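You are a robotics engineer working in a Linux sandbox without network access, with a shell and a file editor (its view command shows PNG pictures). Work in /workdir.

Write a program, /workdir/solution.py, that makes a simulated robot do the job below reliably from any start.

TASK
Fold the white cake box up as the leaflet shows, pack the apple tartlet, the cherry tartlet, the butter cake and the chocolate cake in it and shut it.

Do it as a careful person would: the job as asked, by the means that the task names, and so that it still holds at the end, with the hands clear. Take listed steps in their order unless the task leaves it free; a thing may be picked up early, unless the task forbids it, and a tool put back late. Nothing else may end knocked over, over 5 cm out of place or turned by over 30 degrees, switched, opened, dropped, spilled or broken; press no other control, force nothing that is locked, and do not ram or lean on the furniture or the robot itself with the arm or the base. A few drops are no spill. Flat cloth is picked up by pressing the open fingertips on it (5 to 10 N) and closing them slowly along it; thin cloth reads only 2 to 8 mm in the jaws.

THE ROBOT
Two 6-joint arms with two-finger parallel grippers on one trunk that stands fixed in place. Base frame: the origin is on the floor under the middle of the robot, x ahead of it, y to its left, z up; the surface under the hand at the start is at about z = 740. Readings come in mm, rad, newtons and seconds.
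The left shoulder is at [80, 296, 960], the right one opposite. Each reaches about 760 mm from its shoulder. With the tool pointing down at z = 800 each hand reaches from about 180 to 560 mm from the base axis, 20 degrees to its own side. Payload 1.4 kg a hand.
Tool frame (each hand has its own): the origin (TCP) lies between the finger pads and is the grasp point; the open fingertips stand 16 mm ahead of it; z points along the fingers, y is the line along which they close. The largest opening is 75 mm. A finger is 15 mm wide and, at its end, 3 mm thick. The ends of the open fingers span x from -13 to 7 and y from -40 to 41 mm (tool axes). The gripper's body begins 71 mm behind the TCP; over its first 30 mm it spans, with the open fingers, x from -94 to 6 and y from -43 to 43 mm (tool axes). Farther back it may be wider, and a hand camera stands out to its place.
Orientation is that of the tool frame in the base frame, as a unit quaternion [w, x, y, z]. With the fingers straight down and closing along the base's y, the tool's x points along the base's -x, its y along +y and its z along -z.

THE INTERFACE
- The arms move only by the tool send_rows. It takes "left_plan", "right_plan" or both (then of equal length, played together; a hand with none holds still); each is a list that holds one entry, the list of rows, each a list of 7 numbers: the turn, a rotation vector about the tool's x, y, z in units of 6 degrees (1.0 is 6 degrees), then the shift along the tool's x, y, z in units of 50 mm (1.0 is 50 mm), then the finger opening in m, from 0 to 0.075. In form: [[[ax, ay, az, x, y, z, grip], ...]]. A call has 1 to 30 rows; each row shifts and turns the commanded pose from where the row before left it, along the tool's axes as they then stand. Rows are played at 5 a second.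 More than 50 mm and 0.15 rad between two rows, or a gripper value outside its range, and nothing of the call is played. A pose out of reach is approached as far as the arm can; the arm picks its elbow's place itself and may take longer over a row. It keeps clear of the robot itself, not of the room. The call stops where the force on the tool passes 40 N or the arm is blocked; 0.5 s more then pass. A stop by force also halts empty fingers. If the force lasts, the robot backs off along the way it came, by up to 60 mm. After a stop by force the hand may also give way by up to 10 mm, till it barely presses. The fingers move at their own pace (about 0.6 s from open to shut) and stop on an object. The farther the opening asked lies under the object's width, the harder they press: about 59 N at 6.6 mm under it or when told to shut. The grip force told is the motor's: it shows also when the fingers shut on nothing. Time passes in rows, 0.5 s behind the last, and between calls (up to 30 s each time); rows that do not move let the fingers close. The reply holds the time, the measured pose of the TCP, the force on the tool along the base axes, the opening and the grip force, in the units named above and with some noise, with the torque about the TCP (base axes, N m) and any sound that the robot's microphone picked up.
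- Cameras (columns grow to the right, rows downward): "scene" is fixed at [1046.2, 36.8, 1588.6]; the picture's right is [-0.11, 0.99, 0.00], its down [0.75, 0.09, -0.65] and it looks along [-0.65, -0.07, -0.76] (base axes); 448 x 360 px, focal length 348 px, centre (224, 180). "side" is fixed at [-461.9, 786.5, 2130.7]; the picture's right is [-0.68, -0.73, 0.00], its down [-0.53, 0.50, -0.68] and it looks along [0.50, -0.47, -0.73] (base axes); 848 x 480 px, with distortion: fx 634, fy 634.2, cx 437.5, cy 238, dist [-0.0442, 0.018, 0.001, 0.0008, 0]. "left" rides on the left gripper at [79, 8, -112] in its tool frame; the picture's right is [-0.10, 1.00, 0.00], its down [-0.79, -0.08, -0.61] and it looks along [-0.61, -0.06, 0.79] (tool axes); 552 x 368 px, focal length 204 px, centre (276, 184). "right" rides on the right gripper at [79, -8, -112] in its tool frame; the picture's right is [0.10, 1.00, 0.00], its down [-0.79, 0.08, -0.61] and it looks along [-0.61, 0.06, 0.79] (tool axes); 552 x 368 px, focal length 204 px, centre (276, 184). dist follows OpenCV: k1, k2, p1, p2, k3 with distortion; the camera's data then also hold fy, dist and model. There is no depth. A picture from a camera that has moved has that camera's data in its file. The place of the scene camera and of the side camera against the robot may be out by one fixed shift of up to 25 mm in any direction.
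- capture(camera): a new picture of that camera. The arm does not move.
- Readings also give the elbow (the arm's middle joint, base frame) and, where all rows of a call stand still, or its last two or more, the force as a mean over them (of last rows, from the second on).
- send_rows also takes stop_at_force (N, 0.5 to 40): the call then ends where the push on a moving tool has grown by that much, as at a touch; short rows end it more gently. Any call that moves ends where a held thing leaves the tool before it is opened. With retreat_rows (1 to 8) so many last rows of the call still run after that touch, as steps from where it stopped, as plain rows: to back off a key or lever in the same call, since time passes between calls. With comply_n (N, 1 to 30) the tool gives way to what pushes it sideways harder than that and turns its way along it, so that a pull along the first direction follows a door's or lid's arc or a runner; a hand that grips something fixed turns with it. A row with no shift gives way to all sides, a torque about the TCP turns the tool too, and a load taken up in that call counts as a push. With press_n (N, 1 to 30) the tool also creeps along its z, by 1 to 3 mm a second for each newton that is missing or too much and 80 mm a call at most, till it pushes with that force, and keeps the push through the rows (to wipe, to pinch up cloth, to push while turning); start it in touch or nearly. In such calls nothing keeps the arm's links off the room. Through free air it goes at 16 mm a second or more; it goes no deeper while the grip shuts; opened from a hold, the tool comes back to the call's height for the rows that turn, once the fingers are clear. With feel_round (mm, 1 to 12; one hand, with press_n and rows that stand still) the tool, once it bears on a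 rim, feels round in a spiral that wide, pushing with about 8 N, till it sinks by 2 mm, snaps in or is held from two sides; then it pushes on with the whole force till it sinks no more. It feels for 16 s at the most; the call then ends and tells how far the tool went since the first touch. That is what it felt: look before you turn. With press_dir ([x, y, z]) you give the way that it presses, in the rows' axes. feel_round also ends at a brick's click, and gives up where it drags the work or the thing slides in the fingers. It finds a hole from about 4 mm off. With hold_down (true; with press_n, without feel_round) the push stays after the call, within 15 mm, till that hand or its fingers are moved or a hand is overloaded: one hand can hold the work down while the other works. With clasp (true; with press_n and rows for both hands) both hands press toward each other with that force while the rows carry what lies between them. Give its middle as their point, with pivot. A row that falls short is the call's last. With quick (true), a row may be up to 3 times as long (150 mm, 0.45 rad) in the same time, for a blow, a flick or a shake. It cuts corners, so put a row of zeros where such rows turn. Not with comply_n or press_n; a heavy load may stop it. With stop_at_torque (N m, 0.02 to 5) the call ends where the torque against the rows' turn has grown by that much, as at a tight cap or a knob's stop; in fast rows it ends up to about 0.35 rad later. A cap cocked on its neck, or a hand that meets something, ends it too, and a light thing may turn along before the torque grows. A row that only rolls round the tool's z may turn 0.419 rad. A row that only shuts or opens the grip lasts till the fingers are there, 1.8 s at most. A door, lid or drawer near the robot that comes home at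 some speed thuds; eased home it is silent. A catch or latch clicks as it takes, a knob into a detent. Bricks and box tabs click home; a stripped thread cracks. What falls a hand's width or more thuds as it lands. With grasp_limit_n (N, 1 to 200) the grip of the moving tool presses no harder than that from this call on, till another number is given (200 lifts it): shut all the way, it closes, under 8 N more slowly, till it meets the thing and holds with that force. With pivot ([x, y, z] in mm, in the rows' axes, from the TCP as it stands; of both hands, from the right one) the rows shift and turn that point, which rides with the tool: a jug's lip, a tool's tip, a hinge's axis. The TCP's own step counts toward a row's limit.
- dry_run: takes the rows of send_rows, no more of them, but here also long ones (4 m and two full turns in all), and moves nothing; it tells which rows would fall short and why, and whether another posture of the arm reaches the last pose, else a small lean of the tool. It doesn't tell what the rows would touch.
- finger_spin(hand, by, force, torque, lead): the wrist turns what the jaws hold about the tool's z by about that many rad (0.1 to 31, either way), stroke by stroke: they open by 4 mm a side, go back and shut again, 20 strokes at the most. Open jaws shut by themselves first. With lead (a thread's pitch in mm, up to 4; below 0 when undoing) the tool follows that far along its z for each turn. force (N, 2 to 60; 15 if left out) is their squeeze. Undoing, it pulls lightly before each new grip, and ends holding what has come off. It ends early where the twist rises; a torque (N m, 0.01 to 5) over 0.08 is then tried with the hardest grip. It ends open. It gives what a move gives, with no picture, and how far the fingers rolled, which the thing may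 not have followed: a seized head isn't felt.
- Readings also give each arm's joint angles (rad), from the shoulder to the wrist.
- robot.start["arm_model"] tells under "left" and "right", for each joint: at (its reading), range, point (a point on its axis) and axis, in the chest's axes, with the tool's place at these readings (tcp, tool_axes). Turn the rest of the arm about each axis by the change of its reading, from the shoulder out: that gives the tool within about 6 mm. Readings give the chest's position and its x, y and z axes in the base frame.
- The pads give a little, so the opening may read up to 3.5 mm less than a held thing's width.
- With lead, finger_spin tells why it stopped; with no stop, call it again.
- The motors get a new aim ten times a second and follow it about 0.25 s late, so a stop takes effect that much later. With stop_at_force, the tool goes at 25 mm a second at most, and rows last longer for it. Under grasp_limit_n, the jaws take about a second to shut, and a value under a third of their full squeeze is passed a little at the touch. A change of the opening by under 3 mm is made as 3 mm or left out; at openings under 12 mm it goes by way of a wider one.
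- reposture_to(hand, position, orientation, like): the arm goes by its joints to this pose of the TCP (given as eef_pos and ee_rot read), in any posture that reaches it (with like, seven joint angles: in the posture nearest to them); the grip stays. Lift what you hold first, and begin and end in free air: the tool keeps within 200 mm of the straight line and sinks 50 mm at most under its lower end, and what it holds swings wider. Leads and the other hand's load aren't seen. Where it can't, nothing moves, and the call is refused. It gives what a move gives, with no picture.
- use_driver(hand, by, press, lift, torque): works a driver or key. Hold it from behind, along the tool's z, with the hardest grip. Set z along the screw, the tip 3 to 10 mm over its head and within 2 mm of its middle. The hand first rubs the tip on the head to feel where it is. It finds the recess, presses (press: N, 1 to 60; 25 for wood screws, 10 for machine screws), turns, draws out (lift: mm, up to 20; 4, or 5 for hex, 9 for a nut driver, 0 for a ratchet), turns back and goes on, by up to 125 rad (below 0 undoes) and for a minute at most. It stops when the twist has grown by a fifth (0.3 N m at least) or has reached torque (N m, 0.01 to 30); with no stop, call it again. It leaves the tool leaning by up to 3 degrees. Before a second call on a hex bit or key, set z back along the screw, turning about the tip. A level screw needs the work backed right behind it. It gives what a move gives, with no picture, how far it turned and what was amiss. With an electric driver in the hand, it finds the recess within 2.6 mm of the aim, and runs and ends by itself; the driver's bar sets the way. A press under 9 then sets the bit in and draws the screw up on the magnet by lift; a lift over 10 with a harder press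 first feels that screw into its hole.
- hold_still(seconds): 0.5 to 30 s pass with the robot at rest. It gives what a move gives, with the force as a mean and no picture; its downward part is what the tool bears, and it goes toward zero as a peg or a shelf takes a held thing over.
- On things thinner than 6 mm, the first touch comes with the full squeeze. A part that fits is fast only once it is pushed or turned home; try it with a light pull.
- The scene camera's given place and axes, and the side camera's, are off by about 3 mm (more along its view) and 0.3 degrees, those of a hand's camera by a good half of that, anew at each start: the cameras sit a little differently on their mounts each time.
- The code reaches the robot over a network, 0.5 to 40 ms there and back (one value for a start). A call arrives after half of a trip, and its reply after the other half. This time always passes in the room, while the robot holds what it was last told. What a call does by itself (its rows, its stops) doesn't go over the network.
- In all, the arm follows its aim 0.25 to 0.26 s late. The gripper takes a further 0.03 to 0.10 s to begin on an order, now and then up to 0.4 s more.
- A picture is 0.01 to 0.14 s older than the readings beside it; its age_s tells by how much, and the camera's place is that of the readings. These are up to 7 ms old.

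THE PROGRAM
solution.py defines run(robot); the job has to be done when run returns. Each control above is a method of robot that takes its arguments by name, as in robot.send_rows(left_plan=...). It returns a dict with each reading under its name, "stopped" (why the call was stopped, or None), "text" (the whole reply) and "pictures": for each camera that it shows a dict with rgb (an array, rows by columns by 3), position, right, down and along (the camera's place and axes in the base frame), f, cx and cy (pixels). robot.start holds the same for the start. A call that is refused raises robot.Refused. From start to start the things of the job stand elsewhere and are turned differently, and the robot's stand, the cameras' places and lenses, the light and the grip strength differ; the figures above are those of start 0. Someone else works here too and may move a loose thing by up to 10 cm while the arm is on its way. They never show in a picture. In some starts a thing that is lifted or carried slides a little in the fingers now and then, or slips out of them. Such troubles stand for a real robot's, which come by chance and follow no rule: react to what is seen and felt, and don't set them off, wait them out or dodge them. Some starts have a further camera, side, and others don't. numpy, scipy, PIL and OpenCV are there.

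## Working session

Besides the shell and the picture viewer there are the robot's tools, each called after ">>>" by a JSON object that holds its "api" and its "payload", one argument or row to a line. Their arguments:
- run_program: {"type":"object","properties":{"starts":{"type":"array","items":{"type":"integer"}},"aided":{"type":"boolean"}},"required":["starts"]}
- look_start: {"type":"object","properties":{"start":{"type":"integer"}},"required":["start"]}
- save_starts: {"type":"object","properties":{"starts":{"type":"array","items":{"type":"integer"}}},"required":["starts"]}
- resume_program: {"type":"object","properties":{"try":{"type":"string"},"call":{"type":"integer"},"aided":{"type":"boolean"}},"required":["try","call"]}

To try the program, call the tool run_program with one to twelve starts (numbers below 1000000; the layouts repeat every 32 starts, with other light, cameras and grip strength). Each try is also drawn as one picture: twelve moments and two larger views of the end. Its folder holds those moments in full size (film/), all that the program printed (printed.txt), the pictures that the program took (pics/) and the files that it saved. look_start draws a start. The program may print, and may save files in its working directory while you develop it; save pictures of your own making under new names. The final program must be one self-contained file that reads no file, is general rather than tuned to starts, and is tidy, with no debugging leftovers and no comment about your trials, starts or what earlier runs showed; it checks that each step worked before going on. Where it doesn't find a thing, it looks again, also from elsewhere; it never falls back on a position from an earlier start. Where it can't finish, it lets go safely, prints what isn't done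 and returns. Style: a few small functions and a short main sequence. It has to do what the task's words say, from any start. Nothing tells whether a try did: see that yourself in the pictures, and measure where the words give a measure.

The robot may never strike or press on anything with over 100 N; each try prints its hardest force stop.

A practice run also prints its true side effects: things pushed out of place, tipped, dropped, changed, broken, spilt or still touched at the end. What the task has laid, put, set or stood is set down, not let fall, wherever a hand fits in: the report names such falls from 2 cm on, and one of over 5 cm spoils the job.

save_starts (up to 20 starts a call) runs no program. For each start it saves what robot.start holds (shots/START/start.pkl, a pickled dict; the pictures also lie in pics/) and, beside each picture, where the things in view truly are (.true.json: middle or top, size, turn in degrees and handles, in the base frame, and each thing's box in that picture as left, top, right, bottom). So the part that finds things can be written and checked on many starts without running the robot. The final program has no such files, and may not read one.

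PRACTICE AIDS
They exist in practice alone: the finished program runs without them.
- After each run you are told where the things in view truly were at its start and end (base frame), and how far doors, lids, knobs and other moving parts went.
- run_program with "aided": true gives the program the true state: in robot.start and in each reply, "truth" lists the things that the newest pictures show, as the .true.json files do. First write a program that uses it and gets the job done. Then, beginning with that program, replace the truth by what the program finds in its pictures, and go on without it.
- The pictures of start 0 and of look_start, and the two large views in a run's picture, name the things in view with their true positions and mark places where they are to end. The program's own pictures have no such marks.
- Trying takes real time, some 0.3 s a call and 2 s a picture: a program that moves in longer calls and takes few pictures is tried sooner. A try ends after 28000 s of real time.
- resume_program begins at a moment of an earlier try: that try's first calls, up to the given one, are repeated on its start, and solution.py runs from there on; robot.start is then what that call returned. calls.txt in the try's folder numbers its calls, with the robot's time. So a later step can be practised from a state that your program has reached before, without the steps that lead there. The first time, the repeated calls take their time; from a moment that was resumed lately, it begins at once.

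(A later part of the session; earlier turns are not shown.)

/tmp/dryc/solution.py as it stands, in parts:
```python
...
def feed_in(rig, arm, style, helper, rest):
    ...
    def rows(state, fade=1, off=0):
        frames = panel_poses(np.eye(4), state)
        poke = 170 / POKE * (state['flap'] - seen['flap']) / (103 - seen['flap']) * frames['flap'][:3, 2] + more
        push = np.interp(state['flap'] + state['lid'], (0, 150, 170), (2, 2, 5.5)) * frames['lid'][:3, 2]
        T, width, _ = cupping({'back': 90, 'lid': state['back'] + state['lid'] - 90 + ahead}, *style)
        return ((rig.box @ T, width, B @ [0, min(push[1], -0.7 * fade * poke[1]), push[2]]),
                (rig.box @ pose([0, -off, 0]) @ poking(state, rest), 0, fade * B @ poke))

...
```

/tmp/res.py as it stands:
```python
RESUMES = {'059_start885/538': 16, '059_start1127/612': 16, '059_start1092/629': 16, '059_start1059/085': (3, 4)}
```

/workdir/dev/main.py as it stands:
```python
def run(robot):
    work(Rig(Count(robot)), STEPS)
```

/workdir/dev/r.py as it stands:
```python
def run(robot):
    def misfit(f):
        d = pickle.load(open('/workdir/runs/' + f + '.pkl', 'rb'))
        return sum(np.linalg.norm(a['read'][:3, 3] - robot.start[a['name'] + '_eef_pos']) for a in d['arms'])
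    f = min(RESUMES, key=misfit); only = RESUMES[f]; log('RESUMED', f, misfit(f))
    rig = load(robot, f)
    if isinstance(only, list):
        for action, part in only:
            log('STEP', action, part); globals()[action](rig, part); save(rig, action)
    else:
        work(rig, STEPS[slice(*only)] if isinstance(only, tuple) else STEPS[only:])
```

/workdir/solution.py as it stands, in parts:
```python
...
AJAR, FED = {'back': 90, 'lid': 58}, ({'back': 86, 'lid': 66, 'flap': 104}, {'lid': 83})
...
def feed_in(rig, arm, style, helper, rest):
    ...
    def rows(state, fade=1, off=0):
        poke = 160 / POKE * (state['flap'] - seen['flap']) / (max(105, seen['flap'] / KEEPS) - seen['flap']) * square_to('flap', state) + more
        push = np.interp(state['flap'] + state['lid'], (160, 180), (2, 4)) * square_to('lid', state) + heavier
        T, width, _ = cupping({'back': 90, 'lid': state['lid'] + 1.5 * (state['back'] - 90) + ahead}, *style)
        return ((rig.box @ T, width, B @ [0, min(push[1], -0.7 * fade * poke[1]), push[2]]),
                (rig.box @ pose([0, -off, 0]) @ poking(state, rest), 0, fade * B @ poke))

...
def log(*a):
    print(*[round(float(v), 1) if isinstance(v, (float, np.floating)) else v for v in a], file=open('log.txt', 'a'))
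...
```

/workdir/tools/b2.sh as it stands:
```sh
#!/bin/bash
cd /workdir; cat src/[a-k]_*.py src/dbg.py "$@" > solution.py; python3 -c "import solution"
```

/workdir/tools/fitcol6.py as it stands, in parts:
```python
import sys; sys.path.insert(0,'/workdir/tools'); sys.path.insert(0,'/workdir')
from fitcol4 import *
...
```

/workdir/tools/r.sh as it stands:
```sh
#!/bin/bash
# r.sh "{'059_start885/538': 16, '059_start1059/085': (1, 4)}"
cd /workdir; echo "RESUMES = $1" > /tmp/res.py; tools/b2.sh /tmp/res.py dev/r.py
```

```bash
cd /workdir; python3 tools/feed.py 061; sed -n '/cupped/,/home/p' runs/061_start885/log.txt | sed -E 's/ oF \[[^]]*\]//; s/ (fro|inn|top|lbe|lfe|ls|rbe|rfe|rs|lw|rw)=[-0-9.]+//g; s/ w [0-9.]+ [-0-9.]+//' | cut -c1-220; grep -E "STEP|TROUBLE|tipped|down off|plan" runs/060_start1059/log.txt | cut -c1-220
```

```text
061_start885 
  T 31 b90 l57 f61| 31 b90 l57 f83| 31 b90 l58 f98| 30 b90 l58 f104| 32 b90 l58 f114| 29 b90 l64 f118| 29 b90 l69 f114| 31 b90 l72 f114| 25 b90 l76 f115| OUT b87 l85 f91 SHUT b87 l94 f85
 562 cupped off [-6.6 -0.7  1.2] [-0.3  1.  -0.4] F [1.  0.8 3.3] | [442.  10. 741.  -2.   0.] bac=90.5 fla=60.3 lid=55.7
  look566 244 246 246 [2.4 1.5 0.7 0.  0.  0. ] rs:97~1/92 lw:104~1/95 fla:58~2/60 lid:57~1/56 
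  look568 201 213 214 [-0.5 -0.3  0.1 -0.  -0.   0.1] rs:97~1/92 lw:104~1/95 fla:59~2/60 lid:58~1/57 
 570 touch -0.4 off [ 0.7 -3.6  2.5] [ 0.1  0.2 -0.5] F [ 0.5 -0.6  0.7] | [442.   9. 741.  -2.   0.] bac=90.5 fla=60.3 lid=56.6
 572 flap [0. 0. 0.] [0. 0. 0.] bac:89.1 fla:63.1 lid:58.5 off [-0.7 -3.8 -1.2] [-0.1  0.5 -0.4] F [ 0.  -0.2  0.2] | [442.   9. 741.  -2.   0.] bac=90.5 fla=60.7 lid=56.6
 574 flap [0.  0.5 0.1] [0.  0.  0.1] bac:88.7 fla:68.9 lid:59.6 off [-0.1 -3.9  0.5] [-0.1  0.4 -0.4] F [-0.6 -0.4  1.1] | [442.   9. 741.  -2.   0.] bac=90.5 fla=64.3 lid=56.8
 576 flap [0.  0.9 0.1] [0.  0.1 0.1] bac:88.2 fla:74.8 lid:60.7 off [-0.8 -3.  -1.5] [-0.   0.7 -0.2] F [-0.3 -0.9  1.2] | [442.   9. 741.  -2.   0.] bac=90.5 fla=73.5 lid=57.5
 578 flap [0.  1.3 0.2] [0.  0.1 0.2] bac:87.8 fla:80.6 lid:61.7 off [-1.  -0.1 -0.6] [ 0.2  0.3 -0.4] F [ 0.6 -2.2  0.8] | [442.   9. 741.  -2.   0.] bac=90.5 fla=83.0 lid=57.1
 580 flap [0.  1.3 0.3] [0.  0.1 0.2] bac:87.3 fla:86.5 lid:62.8 off [-1.   0.2 -1.1] [ 0.4  0.3 -0.2] F [-0.4 -1.8 -0.2] | [442.   9. 741.  -2.   0.] bac=90.5 fla=90.2 lid=57.8
 582 flap [0.  1.3 0.4] [0.  0.1 0.2] bac:86.9 fla:92.3 lid:63.9 off [-1.4  2.3  0.2] [0.7 0.4 0. ] F [-0.2 -2.9  0.9] | [441.   9. 741.  -2.   0.] bac=90.5 fla=97.9 lid=57.6
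 584 flap [0.  1.  0.4] [0.  0.1 0.2] bac:86.4 fla:98.2 lid:64.9 off [-2.3  3.2  1.8] [1.1 0.4 0.3] F [-1.3 -3.   1.8] | [441.   9. 741.  -2.   0.] bac=90.5 fla=104.5 lid=58.0
 586 flap [0.  0.6 0.2] [0.  0.1 0.1] bac:86.0 fla:104.0 lid:66.0 off [-2.1  5.5  0.5] [1.2 0.4 0.3] F [-2.  -3.9  0.2] | [441.   9. 741.  -2.   0.] bac=90.5 fla=113.9 lid=58.2
 588 flap [ 0.  -0.   0.1] [0.  0.1 0.1] bac:86.0 fla:104.0 lid:71.7 off [1.2 6.3 4. ] [1.3 0.  0.5] F [ 0.8 -3.2 -0.3] | [441.   9. 741.  -2.   0.] bac=90.5 fla=117.7 lid=64.2
 590 flap [ 0.  -0.7 -0.3] [0.  0.1 0.1] bac:86.0 fla:104.0 lid:75.4 off [-0.5  4.1  4.1] [1.  0.1 0.3] F [ 0.8 -2.3  1.5] | [441.   9. 741.  -2.   0.] bac=90.3 fla=114.4 lid=68.6
 592 flap [ 0.  -1.2 -0.8] [0.  0.1 0.1] bac:86.0 fla:104.0 lid:79.2 off [-1.5  4.   2.9] [0.9 0.4 0.3] F [ 0.1 -2.1 -0.2] | [441.   9. 741.  -2.   0.] bac=90.5 fla=114.4 lid=71.7
 594 flap [ 0.  -1.7 -1.1] [0.  0.1 0. ] bac:86.0 fla:104.0 lid:83.0 off [1.5 2.5 7.3] [ 1.2 -0.2  0.2] F [-1.3 -3.1  2.7] | [441.   9. 741.  -2.   0.] bac=90.5 fla=114.8 lid=76.4
  look595 107 112 132 [ 0.9  0.7 -0.1  0.   0.   0. ] bac:86~1/90 fla:104~8/115 lid:81~1/76 
 597 out off [ 0.8 -1.3  0.7] [ 0.1  0.4 -0.2] F [ 1.1  0.5 -0.6] | [441.  10. 741.  -2.   0.] bac=86.6 fla=91.3 lid=85.4
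  look598 139 148 155 [-0.8 -1.4 -0.2  0.   0.1 -0.2] lbe:94~1/89 fla:76~1/91 lid:86~1/85 
 601 home off [ -3.3 -10.1  -5.2] [-2.9  1.7 -1.3] F [-1.3 -2.6 14.6] | [441.  10. 741.  -2.   0.] bac=87.4 fla=85.3 lid=93.5
STEP pry left side 195.6
plan tip the box onto the left side ('right', np.float64(0.0)) ('left', np.float64(5.3))
 98 tipped off [ 1.8 -1.2 -1. ] [ 0.3  0.5 -0.2] F [ 2.2 -2.1 -3.3] w 1.9 51.9 oF [-1.1  0.2 19.3] | [394. -62. 803. -70.  44.] bac=14.0 ls=43.7 rbe=-30.3 rfe=-30.3 rs=96.0
 105 down off [ 3.1 -0.2 -0.5] [ 0.1  0.2 -0.1] F [ 1.7  1.6 -0.8] w 34.0 0.0 oF [ 0.5 -0.2 -2.3] | [403. -88. 742. -69.   0.] ls=21.7 rfe=-30.3 rs=90.5
TROUBLE only 22.1
STEP bend left side 243.2
plan bend the left side ('left', 2.0) ('right', np.float64(1.0))
```

>>> {"api": "resume_program", "payload": {
  "try": "059_start1127",
  "call": 612,
  "aided": true
}}

```text
start 1127: the program ran to its end; ended at 1480 s after 86 calls; force stops 0; side effects: chocolate cake broken; picture: runs/062_start1127/film.png
truly, at the start (base frame, mm): white cake box middle [457.0, -94.0, 741.0], turned -99.0 degrees; apple tartlet middle [342.0, 184.0, 757.0], turned -53.0 degrees; white cake box inside top [458.0, -94.0, 743.0], turned -99.0 degrees; cherry tartlet middle [410.0, 236.0, 757.0], turned -13.0 degrees; butter cake middle [451.0, -289.0, 757.0], turned -174.0 degrees; chocolate cake middle [368.0, -312.0, 757.0], turned -134.0 degrees; white cake box left front ear middle [376.0, 31.0, 741.0], turned to -0.0 degrees (shut 90.0, open 0.0); white cake box inner wall middle [307.0, -69.0, 741.0], turned to 0.0 degrees (shut 90.0, open 0.0); white cake box wall top middle [334.0, -73.0, 741.0], turned to -0.0 degrees (shut 90.0, open 0.0); white cake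 box front wall middle [360.0, -78.0, 741.0], turned to -0.0 degrees (shut 90.0, open 0.0); white cake box right front ear middle [340.0, -186.0, 741.0], turned to -0.0 degrees (shut 90.0, open 0.0); cake board middle [410.0, -300.0, 744.0], turned 106.0 degrees; white cake box right side middle [439.0, -202.0, 741.0], turned to 0.0 degrees (shut 90.0, open 0.0); tartlet board middle [376.0, 210.0, 744.0], turned -53.0 degrees; white cake box left side middle [475.0, 15.0, 741.0], turned to 0.0 degrees (shut 90.0, open 0.0); white cake box right back ear middle [534.0, -218.0, 741.0], turned to 0.0 degrees (shut 90.0, open 0.0)
truly, at the end (base frame, mm): white cake box middle [456.0, -4.0, 741.0], turned -1.0 degrees; apple tartlet middle [423.0, 29.0, 752.0], turned -4.0 degrees; white cake box inside top [456.0, -2.0, 743.0], turned -1.0 degrees; cherry tartlet middle [491.0, -27.0, 752.0], turned 73.0 degrees; butter cake middle [490.0, 29.0, 752.0], turned -61.0 degrees; chocolate cake middle [418.0, -32.0, 752.0], turned -54.0 degrees; cake board middle [410.0, -300.0, 744.0], turned 106.0 degrees; tartlet board middle [376.0, 210.0, 744.0], turned -53.0 degrees; white cake box left front ear middle [398.0, -74.0, 765.0], turned to 89.6 degrees (shut 90.0, open 0.0); white cake box left back ear middle [397.0, 68.0, 765.0], turned to 89.4 degrees (shut 90.0, open 0.0); white cake box wall top middle [456.0, -75.0, 789.0], turned to 89.2 degrees (shut 90.0, open 0.0); white cake box front wall middle [456.0, -78.0, 765.0], turned to 89.4 degrees (shut 90.0, open 0.0); white cake box back wall middle [457.0, 72.0, 765.0], turned to 87.4 degrees (shut 90.0, open 0.0); white cake box inner wall middle [456.0, -71.0, 765.0], turned to 91.3 degrees (shut 90.0, open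 0.0); white cake box lid flap middle [456.0, -67.0, 767.0], turned to 84.6 degrees (shut 90.0, open 0.0); white cake box left lid wing middle [375.0, 2.0, 769.0], turned to 92.8 degrees (shut 90.0, open 0.0)
truly, parts that move: white cake box left front ear turns from 90 (shut) to 0 (open) degrees: -0 at the start, -13.5 to 154.9 on the way, 89.6 at the end; white cake box inner wall turns from 90 (shut) to 0 (open) degrees: 0 at the start, 0 to 107.5 on the way, 91.3 at the end; white cake box wall top turns from 90 (shut) to 0 (open) degrees: -0 at the start, -0.1 to 97.6 on the way, 89.2 at the end; white cake box front wall turns from 90 (shut) to 0 (open) degrees: -0 at the start, -1.5 to 90.6 on the way, 89.4 at the end; white cake box right front ear turns from 90 (shut) to 0 (open) degrees: -0 at the start, -50.9 to 150.4 on the way, 89.6 at the end; white cake box right side turns from 90 (shut) to 0 (open) degrees: 0 at the start, 0 to 153.5 on the way, 89.4 at the end; white cake box left side turns from 90 (shut) to 0 (open) degrees: 0 at the start, 0 to 141 on the way, 89.4 at the end; white cake box right back ear turns from 90 (shut) to 0 (open) degrees: 0 at the start, -55 to 150.3 on the way, 89.4 at the end
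```

>>> {"api": "resume_program", "payload": {
  "try": "059_start1092",
  "call": 629,
  "aided": true
}}

```text
start 1092: the program ran to its end; ended at 1533 s after 93 calls; force stops 0; side effects: none; picture: runs/063_start1092/film.png
truly, at the start (base frame, mm): white cake box middle [468.0, 69.0, 741.0], turned 95.0 degrees; apple tartlet middle [266.0, 327.0, 757.0], turned -82.0 degrees; white cake box inside top [467.0, 69.0, 743.0], turned 95.0 degrees; cherry tartlet middle [351.0, 339.0, 757.0], turned -42.0 degrees; butter cake middle [337.0, -260.0, 757.0], turned -126.0 degrees; chocolate cake middle [299.0, -338.0, 757.0], turned -86.0 degrees; white cake box left lid wing middle [285.0, -48.0, 741.0], turned to 0.0 degrees (shut 90.0, open 0.0); white cake box left back ear middle [382.0, -49.0, 741.0], turned to 0.0 degrees (shut 90.0, open 0.0); white cake box right lid wing middle [267.0, 151.0, 741.0], turned to 0.0 degrees (shut 90.0, open 0.0); white cake box right back ear middle [362.0, 170.0, 741.0], turned to 0.0 degrees (shut 90.0, open 0.0); white cake box lid middle [279.0, 52.0, 741.0], turned to 0.0 degrees (shut 90.0, open 0.0); white cake box back wall middle [371.0, 60.0, 741.0], turned to -0.0 degrees (shut 90.0, open 0.0); white cake box left side middle [478.0, -40.0, 741.0], turned to 0.0 degrees (shut 90.0, open 0.0); white cake box lid flap middle [191.0, 44.0, 741.0], turned to 0.0 degrees (shut 90.0, open 0.0); white cake box right side middle [458.0, 179.0, 741.0], turned to 0.0 degrees (shut 90.0, open 0.0); cake board middle [318.0, -299.0, 744.0], turned 154.0 degrees
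truly, at the end (base frame, mm): white cake box middle [455.0, -6.0, 741.0], turned 0.0 degrees; apple tartlet middle [412.0, 26.0, 752.0], turned -162.0 degrees; white cake box inside top [455.0, -5.0, 743.0], turned 0.0 degrees; cherry tartlet middle [490.0, -37.0, 752.0], turned 21.0 degrees; butter cake middle [492.0, 29.0, 752.0], turned -90.0 degrees; chocolate cake middle [421.0, -35.0, 752.0], turned -7.0 degrees; tartlet board middle [308.0, 333.0, 744.0], turned -82.0 degrees; cake board middle [318.0, -299.0, 744.0], turned 154.0 degrees; white cake box left front ear middle [397.0, -77.0, 765.0], turned to 89.6 degrees (shut 90.0, open 0.0); white cake box left back ear middle [395.0, 65.0, 765.0], turned to 89.4 degrees (shut 90.0, open 0.0); white cake box wall top middle [455.0, -77.0, 789.0], turned to 90.4 degrees (shut 90.0, open 0.0); white cake box front wall middle [455.0, -81.0, 765.0], turned to 89.4 degrees (shut 90.0, open 0.0); white cake box inner wall middle [455.0, -74.0, 765.0], turned to 89.5 degrees (shut 90.0, open 0.0); white cake box back wall middle [456.0, 69.0, 765.0], turned to 87.5 degrees (shut 90.0, open 0.0); white cake box lid flap middle [455.0, -69.0, 767.0], turned to 85.3 degrees (shut 90.0, open 0.0); white cake box left side middle [369.0, -6.0, 765.0], turned to 89.4 degrees (shut 90.0, open 0.0)
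truly, parts that move: white cake box left lid wing turns from 90 (shut) to 0 (open) degrees: 0 at the start, 0 to 160.5 on the way, 94.6 at the end; white cake box left back ear turns from 90 (shut) to 0 (open) degrees: 0 at the start, -70.9 to 155.7 on the way, 89.4 at the end; white cake box right lid wing turns from 90 (shut) to 0 (open) degrees: 0 at the start, 0 to 164.7 on the way, 97.1 at the end; white cake box right back ear turns from 90 (shut) to 0 (open) degrees: 0 at the start, -16.4 to 155.2 on the way, 89.4 at the end; white cake box lid turns from 90 (shut) to 0 (open) degrees: 0 at the start, -0.3 to 93.5 on the way, 93.5 at the end; white cake box back wall turns from 90 (shut) to 0 (open) degrees: -0 at the start, -13.1 to 90.6 on the way, 87.5 at the end; white cake box left side turns from 90 (shut) to 0 (open) degrees: 0 at the start, 0 to 158.7 on the way, 89.4 at the end; white cake box lid flap turns from 90 (shut) to 0 (open) degrees: 0 at the start, -3.9 to 121.4 on the way, 85.3 at the end
```

```bash
cd /workdir; python3 tools/feed.py 062 063; for d in 062_start1127 063_start1092; do sed -n '/cupped/,/home/p' runs/$d/log.txt | grep -E "look|out off|home|TROUBLE|STOP" | sed -E 's/ oF \[[^]]*\]//; s/ (fro|inn|top|lbe|lfe|ls|rbe|rfe|rs|lw|rw)=[-0-9.]+//g; s/ w [0-9.]+ [-0-9.]+//' | cut -c1-200; done
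```

```text
062_start1127 
  T 27 b90 l58 f63| 28 b89 l60 f82| 29 b88 l61 f97| 29 b88 l61 f104| 35 b88 l61 f112| 37 b90 l62 f115| 39 b90 l65 f115| 34 b90 l72 f114| 24 b88 l80 f109| OUT b87 l86 f91 SHUT b87 l94 f85
063_start1092 
  T 29 b90 l54 f63| 28 b90 l57 f86| 27 b90 l59 f104| 34 b90 l59 f112| 30 b90 l61 f120| 32 b90 l63 f121| 33 b90 l67 f119| 33 b90 l71 f119| 30 b90 l75 f118| 29 b90 l76 f119| 28 b90 l76 f121| OUT b86 l83 f92 SHUT b88 l94 f85
  look640 219 227 227 [ 1.2  0.3 -0.4  0.1 -0.   0.3] lw:103~1/93 fla:60~2/60 lid:58~1/57 
  look642 246 252 252 [ 0.2 -0.9 -0.7  0.1  0.   0. ] lw:103~1/93 fla:61~2/60 lid:59~1/58 
  look669 100 105 135 [-0.3  3.6 -0.2  0.1 -0.   0.1] fla:104~8/109 lid:83~1/80 
 671 out off [-2.2 -0.9 -2.9] [ 0.1  0.2 -0. ] F [ 2.3  0.  -0.5] | [456.  -4. 741.  -1.   0.] bac=86.7 fla=91.0 lid=86.2
  look672 88 90 103 [-0.5 -0.1 -0.1  0.   0.  -0.2] fla:105~8/91 lid:87~1/86 
 675 home off [-6.  -6.  -6.2] [-2.4  1.5 -0.3] F [-2.6 -2.7 15.5] | [456.  -4. 741.  -1.   0.] bac=87.5 fla=84.7 lid=93.7
  look662 169 184 185 [-0.3  1.1  0.4 -0.  -0.   0.2] fla:60~2/61 lid:54~1/54 
  look664 214 233 234 [-0.3 -0.9 -0.1 -0.   0.1 -0.2] fla:61~2/61 lid:55~1/54 
  look691 92 108 147 [ 0.8 -1.6 -1.1  0.  -0.1  0.5] fla:105~8/118 lid:79~1/75 
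  look694 92 108 148 [-0.1  0.9 -0.9  0.1  0.   0.1] fla:105~8/119 lid:80~1/76 
  look697 97 107 152 [ 0.1  0.7 -0.9  0.1  0.   0. ] fla:105~8/121 lid:81~1/76 
 699 out off [-0.   2.4  1. ] [0.7 0.3 0.3] F [ 0.9  0.4 -0.5] | [455.  -7. 741.   0.   0.] bac=86.3 fla=91.8 lid=82.8
  look700 92 100 136 [-1.  -4.2 -1.2  0.   0.1 -0.4] lbe:94~1/89 fla:76~1/92 lid:83~1/83 
 703 home off [-2.1 -5.3 -4.2] [-2.4  1.2 -0.5] F [-2.3 -2.9 15.3] | [455.  -7. 741.   0.   0.] bac=87.8 fla=85.8 lid=93.3
```

```bash
cd /workdir; python3 - <<'EOF'
import sys
sys.path.insert(0,'/workdir/tools'); from ed import *
sub('j_shut', "state['lid'] + 1.5 * (state['back'] - 90) + ahead}", "state['back'] + state['lid'] - 90 + ahead}")
EOF
tools/r.sh "{'059_start885/538': 16, '059_start1127/612': 16, '059_start1092/629': 16}"; cat >> solution.py <<'EOF'

_feed, _n = feed_in, [0]
def feed_in(*a):
    global FED
    keep = FED
    if _n[0] == 0 and a[0].robot.calls < 600: FED = ({'back': 86, 'lid': 66, 'flap': 72}, {'lid': 83})
    _n[0] += 1
    r = _feed(*a); FED = keep; log('FED', r)
    return r
EOF
```

```text
(no output)
```

>>> {"api": "resume_program", "payload": {
  "try": "059_start1127",
  "call": 612,
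  "aided": true
}}

```text
start 1127: the program ran to its end; ended at 1480 s after 86 calls; force stops 0; side effects: chocolate cake broken; picture: runs/064_start1127/film.png
truly, at the start (base frame, mm): white cake box middle [457.0, -94.0, 741.0], turned -99.0 degrees; apple tartlet middle [342.0, 184.0, 757.0], turned -53.0 degrees; white cake box inside top [458.0, -94.0, 743.0], turned -99.0 degrees; cherry tartlet middle [410.0, 236.0, 757.0], turned -13.0 degrees; butter cake middle [451.0, -289.0, 757.0], turned -174.0 degrees; chocolate cake middle [368.0, -312.0, 757.0], turned -134.0 degrees; white cake box left front ear middle [376.0, 31.0, 741.0], turned to -0.0 degrees (shut 90.0, open 0.0); white cake box inner wall middle [307.0, -69.0, 741.0], turned to 0.0 degrees (shut 90.0, open 0.0); white cake box wall top middle [334.0, -73.0, 741.0], turned to -0.0 degrees (shut 90.0, open 0.0); white cake box front wall middle [360.0, -78.0, 741.0], turned to -0.0 degrees (shut 90.0, open 0.0); white cake box right front ear middle [340.0, -186.0, 741.0], turned to -0.0 degrees (shut 90.0, open 0.0); cake board middle [410.0, -300.0, 744.0], turned 106.0 degrees; white cake box right side middle [439.0, -202.0, 741.0], turned to 0.0 degrees (shut 90.0, open 0.0); tartlet board middle [376.0, 210.0, 744.0], turned -53.0 degrees; white cake box left side middle [475.0, 15.0, 741.0], turned to 0.0 degrees (shut 90.0, open 0.0); white cake box right back ear middle [534.0, -218.0, 741.0], turned to 0.0 degrees (shut 90.0, open 0.0)
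truly, at the end (base frame, mm): white cake box middle [455.0, -2.0, 741.0], turned 0.0 degrees; apple tartlet middle [421.0, 29.0, 752.0], turned -4.0 degrees; white cake box inside top [455.0, -1.0, 743.0], turned 0.0 degrees; cherry tartlet middle [490.0, -26.0, 752.0], turned 73.0 degrees; butter cake middle [488.0, 31.0, 752.0], turned -61.0 degrees; chocolate cake middle [417.0, -31.0, 752.0], turned -53.0 degrees; cake board middle [410.0, -300.0, 744.0], turned 106.0 degrees; tartlet board middle [376.0, 210.0, 744.0], turned -53.0 degrees; white cake box left back ear middle [396.0, 69.0, 765.0], turned to 89.4 degrees (shut 90.0, open 0.0); white cake box wall top middle [455.0, -73.0, 789.0], turned to 89.3 degrees (shut 90.0, open 0.0); white cake box back wall middle [456.0, 73.0, 765.0], turned to 87.4 degrees (shut 90.0, open 0.0); white cake box front wall middle [455.0, -77.0, 765.0], turned to 89.4 degrees (shut 90.0, open 0.0); white cake box inner wall middle [455.0, -70.0, 765.0], turned to 91.2 degrees (shut 90.0, open 0.0); white cake box lid flap middle [455.0, -66.0, 767.0], turned to 84.6 degrees (shut 90.0, open 0.0); white cake box left lid wing middle [374.0, 3.0, 769.0], turned to 92.9 degrees (shut 90.0, open 0.0); white cake box left side middle [368.0, -2.0, 765.0], turned to 89.4 degrees (shut 90.0, open 0.0)
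truly, parts that move: white cake box left front ear turns from 90 (shut) to 0 (open) degrees: -0 at the start, -0 to -0 on the way, -0 at the end; white cake box inner wall turns from 90 (shut) to 0 (open) degrees: 0 at the start, 0 to 91.3 on the way, 91.2 at the end; white cake box wall top turns from 90 (shut) to 0 (open) degrees: -0 at the start, -0 to 89.4 on the way, 89.3 at the end; white cake box front wall turns from 90 (shut) to 0 (open) degrees: -0 at the start, -0 to 90.6 on the way, 89.4 at the end; white cake box right front ear turns from 90 (shut) to 0 (open) degrees: -0 at the start, -0 to -0 on the way, -0 at the end; white cake box right side turns from 90 (shut) to 0 (open) degrees: 0 at the start, 0 to 90.7 on the way, 89.4 at the end; white cake box left side turns from 90 (shut) to 0 (open) degrees: 0 at the start, 0 to 89.4 on the way, 89.4 at the end; white cake box right back ear turns from 90 (shut) to 0 (open) degrees: 0 at the start, 0 to 90 on the way, 89.4 at the end
```

>>> {"api": "resume_program", "payload": {
  "try": "059_start885",
  "call": 538,
  "aided": true
}}

```text
start 885: the program ran to its end; ended at 1331 s after 121 calls; force stops 0; side effects: none; picture: runs/065_start885/film.png
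truly, at the start (base frame, mm): white cake box middle [520.0, 147.0, 741.0], turned 79.0 degrees; apple tartlet middle [630.0, 418.0, 757.0], turned 76.0 degrees; white cake box inside top [518.0, 147.0, 743.0], turned 79.0 degrees; cherry tartlet middle [547.0, 439.0, 757.0], turned 116.0 degrees; butter cake middle [438.0, -338.0, 757.0], turned 60.0 degrees; chocolate cake middle [468.0, -258.0, 757.0], turned 100.0 degrees; white cake box lid middle [333.0, 184.0, 741.0], turned to 0.0 degrees (shut 90.0, open 0.0); white cake box right lid wing middle [350.0, 282.0, 741.0], turned to 0.0 degrees (shut 90.0, open 0.0); white cake box back wall middle [424.0, 166.0, 741.0], turned to -0.0 degrees (shut 90.0, open 0.0); white cake box lid flap middle [247.0, 201.0, 741.0], turned to -0.0 degrees (shut 90.0, open 0.0); white cake box left lid wing middle [311.0, 87.0, 741.0], turned to 0.0 degrees (shut 90.0, open 0.0); white cake box right back ear middle [446.0, 274.0, 741.0], turned to 0.0 degrees (shut 90.0, open 0.0); white cake box left back ear middle [403.0, 58.0, 741.0], turned to 0.0 degrees (shut 90.0, open 0.0); white cake box left side middle [498.0, 39.0, 741.0], turned to 0.0 degrees (shut 90.0, open 0.0); white cake box right side middle [541.0, 255.0, 741.0], turned to 0.0 degrees (shut 90.0, open 0.0); cake board middle [453.0, -298.0, 744.0], turned -20.0 degrees
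truly, at the end (base frame, mm): white cake box middle [440.0, 15.0, 741.0], turned 0.0 degrees; apple tartlet middle [405.0, 43.0, 752.0], turned 17.0 degrees; white cake box inside top [440.0, 17.0, 743.0], turned 0.0 degrees; cherry tartlet middle [399.0, -13.0, 752.0], turned -178.0 degrees; butter cake middle [479.0, 50.0, 752.0], turned 67.0 degrees; chocolate cake middle [477.0, -14.0, 752.0], turned -175.0 degrees; cake board middle [453.0, -298.0, 744.0], turned -20.0 degrees; white cake box left back ear middle [381.0, 87.0, 765.0], turned to 89.5 degrees (shut 90.0, open 0.0); tartlet board middle [593.0, 430.0, 744.0], turned 76.0 degrees; white cake box back wall middle [441.0, 91.0, 765.0], turned to 87.4 degrees (shut 90.0, open 0.0); white cake box wall top middle [440.0, -56.0, 789.0], turned to 90.5 degrees (shut 90.0, open 0.0); white cake box front wall middle [440.0, -59.0, 765.0], turned to 89.4 degrees (shut 90.0, open 0.0); white cake box inner wall middle [440.0, -52.0, 765.0], turned to 90.0 degrees (shut 90.0, open 0.0); white cake box lid flap middle [440.0, -48.0, 767.0], turned to 84.4 degrees (shut 90.0, open 0.0); white cake box left lid wing middle [360.0, 20.0, 769.0], turned to 94.0 degrees (shut 90.0, open 0.0); white cake box right back ear middle [500.0, 86.0, 764.0], turned to 89.5 degrees (shut 90.0, open 0.0)
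truly, parts that move: white cake box lid turns from 90 (shut) to 0 (open) degrees: 0 at the start, 0 to 93.8 on the way, 93.7 at the end; white cake box right lid wing turns from 90 (shut) to 0 (open) degrees: 0 at the start, 0 to 98.1 on the way, 97.5 at the end; white cake box back wall turns from 90 (shut) to 0 (open) degrees: -0 at the start, -0 to 90.6 on the way, 87.4 at the end; white cake box lid flap turns from 90 (shut) to 0 (open) degrees: -0 at the start, -0 to 109.5 on the way, 84.4 at the end; white cake box left lid wing turns from 90 (shut) to 0 (open) degrees: 0 at the start, 0 to 95.2 on the way, 94 at the end; white cake box right back ear turns from 90 (shut) to 0 (open) degrees: 0 at the start, 0 to 90.1 on the way, 89.5 at the end; white cake box left back ear turns from 90 (shut) to 0 (open) degrees: 0 at the start, 0 to 91.3 on the way, 89.5 at the end; white cake box left side turns from 90 (shut) to 0 (open) degrees: 0 at the start, 0 to 89.4 on the way, 89.4 at the end
```

```bash
cd /workdir; python3 tools/feed.py 064 065; for d in runs/064* runs/065*; do sed -n '/cupped/,$p' $d/log.txt | grep -E "look|out off|home|TROUBLE|STOP|FED|STEP" | head -30 | sed -E 's/ oF \[[^]]*\]//; s/ (fro|inn|top|lbe|lfe|ls|rbe|rfe|rs|lw|rw)=[-0-9.]+//g; s/ w [0-9.]+ [-0-9.]+//' | cut -c1-160; done
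```

```text
064_start1127 
  T 28 b90 l58 f61| 28 b90 l60 f83| 27 b90 l60 f100| 28 b90 l60 f106| 27 b90 l61 f112| 32 b90 l64 f114| 31 b90 l69 f114| 28 b89 l75 f110| 27 b89 l77 f109| OUT b86 l84 f92 SHUT b87 l94 f85
065_start885 
  T 27 b90 l56 f61| 24 b90 l63 f70| 23 b90 l69 f75| 23 b89 l71 f75| 24 b89 l73 f75| 24 b89 l75 f74| 24 b89 l77 f74| 24 b89 l78 f71| 23 b89 l80 f67| OUT b89 l82 f60 
  T 30 b85 l71 f60| 26 b84 l71 f75| 25 b84 l70 f92| 21 b84 l69 f98| 21 b84 l69 f104| 27 b85 l73 f108| 26 b85 l76 f110| 25 b86 l79 f107| 22 b86 l82 f107| OUT b86 l82 f92 SHUT b87 l94 f84
  look640 216 221 224 [ 2.1 -0.2 -0.4  0.1  0.   0.1] lw:103~1/93 fla:60~2/60 lid:59~1/57 
  look642 225 234 238 [ 0.3 -0.4 -0.5  0.1 -0.   0.1] lw:103~1/93 fla:61~2/60 lid:60~1/58 
  look669 107 111 149 [-0.7  4.9 -0.2  0.1 -0.   0.2] lw:103~1/93 fla:105~8/109 lid:81~1/77 
 671 out off [-2.   0.2 -0.7] [0.2 0.4 0. ] F [ 1.8  0.4 -0.5] | [455.  -3. 741.  -1.   0.] bac=86.5 fla=91.5 lid=84.5
  look672 86 106 117 [-0.7 -1.3 -0.5  0.1  0.1 -0.4] lw:103~1/93 fla:105~8/92 lid:85~1/84 
FED True
 675 home off [-7.6 -5.6 -6.4] [-2.6  1.6 -0.5] F [-2.5 -3.7 16.3] | [455.  -3. 741.  -1.   0.] bac=87.5 fla=84.7 lid=93.6
  look686 241 261 335 [-4.9  1.8  1.3  0.   0.2 -0.2] lw:103~1/93 bac:88~1/87 fla:86~8/85 lid:90~1/94 
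  look689 221 239 256 [ 1.1 -0.9 -1.7  0.1 -0.2  0.1] lw:103~1/93 fla:86~8/85 
  look694 255 266 353 [-1.2 -0.5 -1.3 -0.   0.1 -0.1] lw:103~1/93 bac:88~1/87 fla:86~8/85 lid:92~1/94 
  look696 211 213 279 [-0.7  0.4  0.  -0.  -0.2  0.1] rs:96~1/89 lw:103~1/93 fla:86~8/0 
  look567 223 225 227 [ 1.8  1.   0.6 -0.1  0.   0.1] rs:97~1/92 lw:104~1/95 fla:58~2/60 lid:56~1/55 
  look569 222 224 226 [-0.2 -0.8  0.2 -0.1  0.   0. ] rs:97~1/92 lw:104~1/95 fla:59~2/60 lid:57~1/56 
  look596 91 98 111 [ 0.3  1.6 -0.2  0.1  0.   0.1] lw:104~1/95 fla:62~2/67 lid:84~1/80 
 598 out off [-1.8  0.6 -0.1] [-0.4 -0.1  0.2] F [ 1.   0.9 -0.5] | [440.  12. 741.   0.   0.] bac=89.1 fla=60.2 lid=82.4
  look599 89 99 105 [-1.  -2.5 -0.5  0.   0.  -0.2] lw:104~1/95 fla:56~2/60 lid:85~1/82 
FED False
  look602 165 170 174 [ 0.6  2.9  1.1 -0.1 -0.1  0.2] rs:97~1/92 lw:104~1/95 fla:61~2/60 lid:67~1/70 
  look604 163 168 171 [ 0.   0.9  0.5 -0.  -0.   0.1] rs:97~1/92 lw:104~1/95 fla:60~2/60 lid:66~1/70 
  look631 108 116 136 [-0.   2.5  0.2  0.   0.  -0. ] lbe:94~1/89 lw:104~1/94 fla:104~8/107 lid:82~1/82 
 633 out off [-4.   0.1 -0.2] [ 0.2 -0.3  0.1] F [ 1.  -0.2 -0.6] | [440.  15. 741.   0.   0.] bac=86.2 fla=91.9 lid=81.9
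  look634 110 120 126 [-1.2 -2.  -0.4  0.   0.1 -0.4] lbe:94~1/89 lw:104~1/94 fla:75~1/92 lid:82~1/82 
FED True
 637 home off [-6.6 -5.4 -5.7] [-2.7  1.4 -0.6] F [-1.5 -2.7 15. ] | [440.  15. 741.   0.   0.] bac=87.5 fla=84.5 lid=93.7
  look647 236 267 296 [-0.2  1.2  1.4 -0.  -0.1  0. ] lbe:94~1/90 lw:104~1/94 bac:87~1/87 fla:86~8/84 lid:94~1/94 
  look649 212 244 247 [-0.8 -0.3 -0.3  0.   0.1 -0. ] rs:97~1/92 lbe:94~1/90 lw:104~1/94 fla:86~8/84 
  look655 260 283 346 [-1.   1.   2.6 -0.   0.1 -0.1] lbe:94~1/90 lw:104~1/94 bac:90~1/87 fla:86~8/84 lid:91~1/94 
  look657 215 233 265 [ 1.2 -0.8 -0.5 -0.  -0.1  0. ] rs:97~1/92 lbe:94~1/90 lw:104~1/94 fla:86~8/0 
```

```bash
cd /workdir; tools/b2.sh dev/main.py; (timeout 570 python3 tools/dry.py $(seq 0 31) 2>&1 | awk '{print $1,$2}' | tr '\n' ' ')
```

```text
0: ok 1: ok 2: ok 3: ok 4: ok 5: ok 6: ok 7: ok 8: ok 9: ok 10: ok 11: ok 12: ok 13: ok 14: ok 15: ok 16: ok 17: ok 18: ok 19: ok 20: ok 21: ok 22: ok 23: ok 24: ok 25: ok 26: ok 27: ok 28: ok 29: ok 30: ok 31: ok 
```

>>> {"api": "run_program", "payload": {
  "starts": [1153,1190,1224,1257,1290,1323,1356,1389,1411,1447,1493,1522],
  "aided": true
}}

```text
start 1153: the program ran to its end; ended at 1415 s after 650 calls; force stops 0; side effects: apple tartlet broken; picture: runs/066_start1153/film.png
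truly, at the start (base frame, mm): white cake box middle [429.0, -17.0, 741.0], turned -68.0 degrees; apple tartlet middle [360.0, 259.0, 757.0], turned 4.0 degrees; white cake box inside top [431.0, -17.0, 743.0], turned -68.0 degrees; cherry tartlet middle [354.0, 345.0, 757.0], turned 44.0 degrees; butter cake middle [531.0, -291.0, 757.0], turned -100.0 degrees; chocolate cake middle [531.0, -377.0, 757.0], turned -60.0 degrees; white cake box right front ear middle [377.0, -157.0, 741.0], turned to -0.0 degrees (shut 90.0, open 0.0); white cake box wall top middle [313.0, -64.0, 741.0], turned to -0.0 degrees (shut 90.0, open 0.0); white cake box inner wall middle [289.0, -73.0, 741.0], turned to 0.0 degrees (shut 90.0, open 0.0); white cake box front wall middle [338.0, -54.0, 741.0], turned to -0.0 degrees (shut 90.0, open 0.0); white cake box right side middle [470.0, -120.0, 741.0], turned to 0.0 degrees (shut 90.0, open 0.0); white cake box left front ear middle [295.0, 48.0, 741.0], turned to -0.0 degrees (shut 90.0, open 0.0); white cake box left side middle [388.0, 85.0, 741.0], turned to 0.0 degrees (shut 90.0, open 0.0); white cake box right back ear middle [560.0, -84.0, 741.0], turned to 0.0 degrees (shut 90.0, open 0.0); tartlet board middle [357.0, 302.0, 744.0], turned 4.0 degrees; cake board middle [531.0, -334.0, 744.0], turned -180.0 degrees
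truly, at the end (base frame, mm): white cake box middle [452.0, 4.0, 741.0], turned 0.0 degrees; apple tartlet middle [420.0, 33.0, 752.0], turned -93.0 degrees; cherry tartlet middle [412.0, -21.0, 752.0], turned 119.0 degrees; butter cake middle [485.0, 34.0, 752.0], turned -53.0 degrees; chocolate cake middle [487.0, -29.0, 752.0], turned 37.0 degrees; tartlet board middle [357.0, 302.0, 744.0], turned 4.0 degrees; cake board middle [531.0, -334.0, 744.0], turned -180.0 degrees; white cake box left front ear middle [394.0, -67.0, 765.0], turned to 89.6 degrees (shut 90.0, open 0.0); white cake box wall top middle [452.0, -67.0, 789.0], turned to 88.3 degrees (shut 90.0, open 0.0); white cake box back wall middle [453.0, 79.0, 765.0], turned to 87.4 degrees (shut 90.0, open 0.0); white cake box front wall middle [452.0, -70.0, 765.0], turned to 89.4 degrees (shut 90.0, open 0.0); white cake box inner wall middle [452.0, -64.0, 766.0], turned to 91.9 degrees (shut 90.0, open 0.0); white cake box lid flap middle [452.0, -59.0, 767.0], turned to 84.9 degrees (shut 90.0, open 0.0); white cake box left lid wing middle [371.0, 9.0, 770.0], turned to 92.5 degrees (shut 90.0, open 0.0); white cake box left side middle [366.0, 4.0, 765.0], turned to 89.4 degrees (shut 90.0, open 0.0); white cake box right front ear middle [509.0, -67.0, 765.0], turned to 89.6 degrees (shut 90.0, open 0.0)
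truly, parts that move: white cake box right front ear turns from 90 (shut) to 0 (open) degrees: -0 at the start, -28.7 to 154.6 on the way, 89.6 at the end; white cake box wall top turns from 90 (shut) to 0 (open) degrees: -0 at the start, -0.2 to 97.6 on the way, 88.3 at the end; white cake box inner wall turns from 90 (shut) to 0 (open) degrees: 0 at the start, 0 to 110.2 on the way, 91.9 at the end; white cake box front wall turns from 90 (shut) to 0 (open) degrees: -0 at the start, -0.7 to 90.7 on the way, 89.4 at the end; white cake box right side turns from 90 (shut) to 0 (open) degrees: 0 at the start, 0 to 146.9 on the way, 90.9 at the end; white cake box left front ear turns from 90 (shut) to 0 (open) degrees: -0 at the start, -19 to 155.3 on the way, 89.6 at the end; white cake box left side turns from 90 (shut) to 0 (open) degrees: 0 at the start, 0 to 142.9 on the way, 89.4 at the end; white cake box right back ear turns from 90 (shut) to 0 (open) degrees: 0 at the start, -28.7 to 151 on the way, 89.5 at the end

start 1190: the program ran to its end; ended at 1658 s after 748 calls; force stops 0; side effects: none; picture: runs/066_start1190/film.png
truly, at the start (base frame, mm): white cake box middle [405.0, -21.0, 741.0], turned -102.0 degrees; apple tartlet middle [394.0, 322.0, 757.0], turned -24.0 degrees; white cake box inside top [407.0, -21.0, 743.0], turned -102.0 degrees; cherry tartlet middle [429.0, 401.0, 757.0], turned 16.0 degrees; butter cake middle [332.0, -402.0, 757.0], turned 2.0 degrees; chocolate cake middle [416.0, -385.0, 757.0], turned 42.0 degrees; white cake box right side middle [381.0, -129.0, 741.0], turned to 0.0 degrees (shut 90.0, open 0.0); white cake box right front ear middle [284.0, -107.0, 741.0], turned to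 -0.0 degrees (shut 90.0, open 0.0); white cake box right back ear middle [476.0, -149.0, 741.0], turned to 0.0 degrees (shut 90.0, open 0.0); white cake box inner wall middle [258.0, 12.0, 741.0], turned to 0.0 degrees (shut 90.0, open 0.0); white cake box left front ear middle [331.0, 108.0, 741.0], turned to -0.0 degrees (shut 90.0, open 0.0); white cake box wall top middle [283.0, 6.0, 741.0], turned to -0.0 degrees (shut 90.0, open 0.0); white cake box front wall middle [310.0, 0.0, 741.0], turned to -0.0 degrees (shut 90.0, open 0.0); white cake box back wall middle [501.0, -42.0, 741.0], turned to -0.0 degrees (shut 90.0, open 0.0); white cake box left side middle [429.0, 87.0, 741.0], turned to 0.0 degrees (shut 90.0, open 0.0); white cake box right lid wing middle [572.0, -160.0, 741.0], turned to 0.0 degrees (shut 90.0, open 0.0)
truly, at the end (base frame, mm): white cake box middle [456.0, -4.0, 741.0], turned -1.0 degrees; white cake box inside top [456.0, -2.0, 743.0], turned -1.0 degrees; butter cake middle [421.0, -34.0, 752.0], turned 151.0 degrees; chocolate cake middle [490.0, 25.0, 752.0], turned 163.0 degrees; cake board middle [374.0, -393.0, 744.0], turned -78.0 degrees; tartlet board middle [412.0, 362.0, 744.0], turned -24.0 degrees; white cake box left front ear middle [398.0, -74.0, 765.0], turned to 89.6 degrees (shut 90.0, open 0.0); white cake box left back ear middle [396.0, 68.0, 765.0], turned to 89.4 degrees (shut 90.0, open 0.0); white cake box wall top middle [455.0, -75.0, 789.0], turned to 89.8 degrees (shut 90.0, open 0.0); white cake box front wall middle [455.0, -78.0, 765.0], turned to 89.4 degrees (shut 90.0, open 0.0); white cake box inner wall middle [455.0, -72.0, 765.0], turned to 90.5 degrees (shut 90.0, open 0.0); white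 cake box back wall middle [457.0, 71.0, 765.0], turned to 87.5 degrees (shut 90.0, open 0.0); white cake box lid flap middle [455.0, -67.0, 767.0], turned to 84.8 degrees (shut 90.0, open 0.0); white cake box right front ear middle [513.0, -76.0, 765.0], turned to 89.6 degrees (shut 90.0, open 0.0); white cake box left side middle [369.0, -3.0, 765.0], turned to 89.4 degrees (shut 90.0, open 0.0); white cake box left lid wing middle [375.0, 1.0, 769.0], turned to 92.4 degrees (shut 90.0, open 0.0)
truly, parts that move: white cake box right side turns from 90 (shut) to 0 (open) degrees: 0 at the start, 0 to 140.3 on the way, 89.4 at the end; white cake box right front ear turns from 90 (shut) to 0 (open) degrees: -0 at the start, -12.1 to 150.3 on the way, 89.6 at the end; white cake box right back ear turns from 90 (shut) to 0 (open) degrees: 0 at the start, -12.1 to 151.4 on the way, 89.4 at the end; white cake box inner wall turns from 90 (shut) to 0 (open) degrees: 0 at the start, 0 to 108.5 on the way, 90.5 at the end; white cake box left front ear turns from 90 (shut) to 0 (open) degrees: -0 at the start, -13.6 to 155.6 on the way, 89.6 at the end; white cake box wall top turns from 90 (shut) to 0 (open) degrees: -0 at the start, -0.2 to 97.5 on the way, 89.8 at the end; white cake box front wall turns from 90 (shut) to 0 (open) degrees: -0 at the start, -0.4 to 91.8 on the way, 89.4 at the end; white cake box back wall turns from 90 (shut) to 0 (open) degrees: -0 at the start, -6.4 to 90.6 on the way, 87.5 at the end

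start 1224: the program ran to its end; ended at 1513 s after 726 calls; force stops 0; side effects: chocolate cake broken; picture: runs/066_start1224/film.png
truly, at the start (base frame, mm): white cake box middle [335.0, -4.0, 741.0], turned -86.0 degrees; apple tartlet middle [340.0, 368.0, 757.0], turned 116.0 degrees; white cake box inside top [337.0, -4.0, 743.0], turned -86.0 degrees; cherry tartlet middle [262.0, 331.0, 757.0], turned 156.0 degrees; butter cake middle [554.0, -258.0, 757.0], turned 179.0 degrees; chocolate cake middle [469.0, -272.0, 757.0], turned -141.0 degrees; white cake box left side middle [327.0, 106.0, 741.0], turned to 0.0 degrees (shut 90.0, open 0.0); white cake box left front ear middle [228.0, 98.0, 741.0], turned to -0.0 degrees (shut 90.0, open 0.0); white cake box left back ear middle [424.0, 113.0, 741.0], turned to 0.0 degrees (shut 90.0, open 0.0); white cake box front wall middle [238.0, -11.0, 741.0], turned to -0.0 degrees (shut 90.0, open 0.0); white cake box wall top middle [211.0, -13.0, 741.0], turned to -0.0 degrees (shut 90.0, open 0.0); white cake box back wall middle [433.0, 3.0, 741.0], turned to -0.0 degrees (shut 90.0, open 0.0); white cake box inner wall middle [185.0, -15.0, 741.0], turned to 0.0 degrees (shut 90.0, open 0.0); white cake box left lid wing middle [521.0, 110.0, 741.0], turned to 0.0 degrees (shut 90.0, open 0.0); tartlet board middle [301.0, 349.0, 744.0], turned 116.0 degrees; white cake box right side middle [343.0, -114.0, 741.0], turned to 0.0 degrees (shut 90.0, open 0.0)
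truly, at the end (base frame, mm): white cake box middle [458.0, 1.0, 741.0], turned -1.0 degrees; apple tartlet middle [413.0, 33.0, 752.0], turned 61.0 degrees; white cake box inside top [458.0, 3.0, 743.0], turned -1.0 degrees; cherry tartlet middle [489.0, -24.0, 752.0], turned -170.0 degrees; butter cake middle [492.0, 32.0, 752.0], turned -84.0 degrees; chocolate cake middle [421.0, -28.0, 752.0], turned -41.0 degrees; tartlet board middle [301.0, 349.0, 744.0], turned 116.0 degrees; cake board middle [511.0, -265.0, 744.0], turned 99.0 degrees; white cake box left back ear middle [399.0, 73.0, 765.0], turned to 89.5 degrees (shut 90.0, open 0.0); white cake box left front ear middle [399.0, -69.0, 765.0], turned to 89.6 degrees (shut 90.0, open 0.0); white cake box wall top middle [456.0, -70.0, 789.0], turned to 88.9 degrees (shut 90.0, open 0.0); white cake box back wall middle [459.0, 76.0, 765.0], turned to 87.4 degrees (shut 90.0, open 0.0); white cake box front wall middle [456.0, -73.0, 765.0], turned to 89.4 degrees (shut 90.0, open 0.0); white cake box inner wall middle [456.0, -66.0, 765.0], turned to 91.6 degrees (shut 90.0, open 0.0); white cake box lid flap middle [457.0, -62.0, 766.0], turned to 84.4 degrees (shut 90.0, open 0.0); white cake box left lid wing middle [376.0, 7.0, 769.0], turned to 91.9 degrees (shut 90.0, open 0.0)
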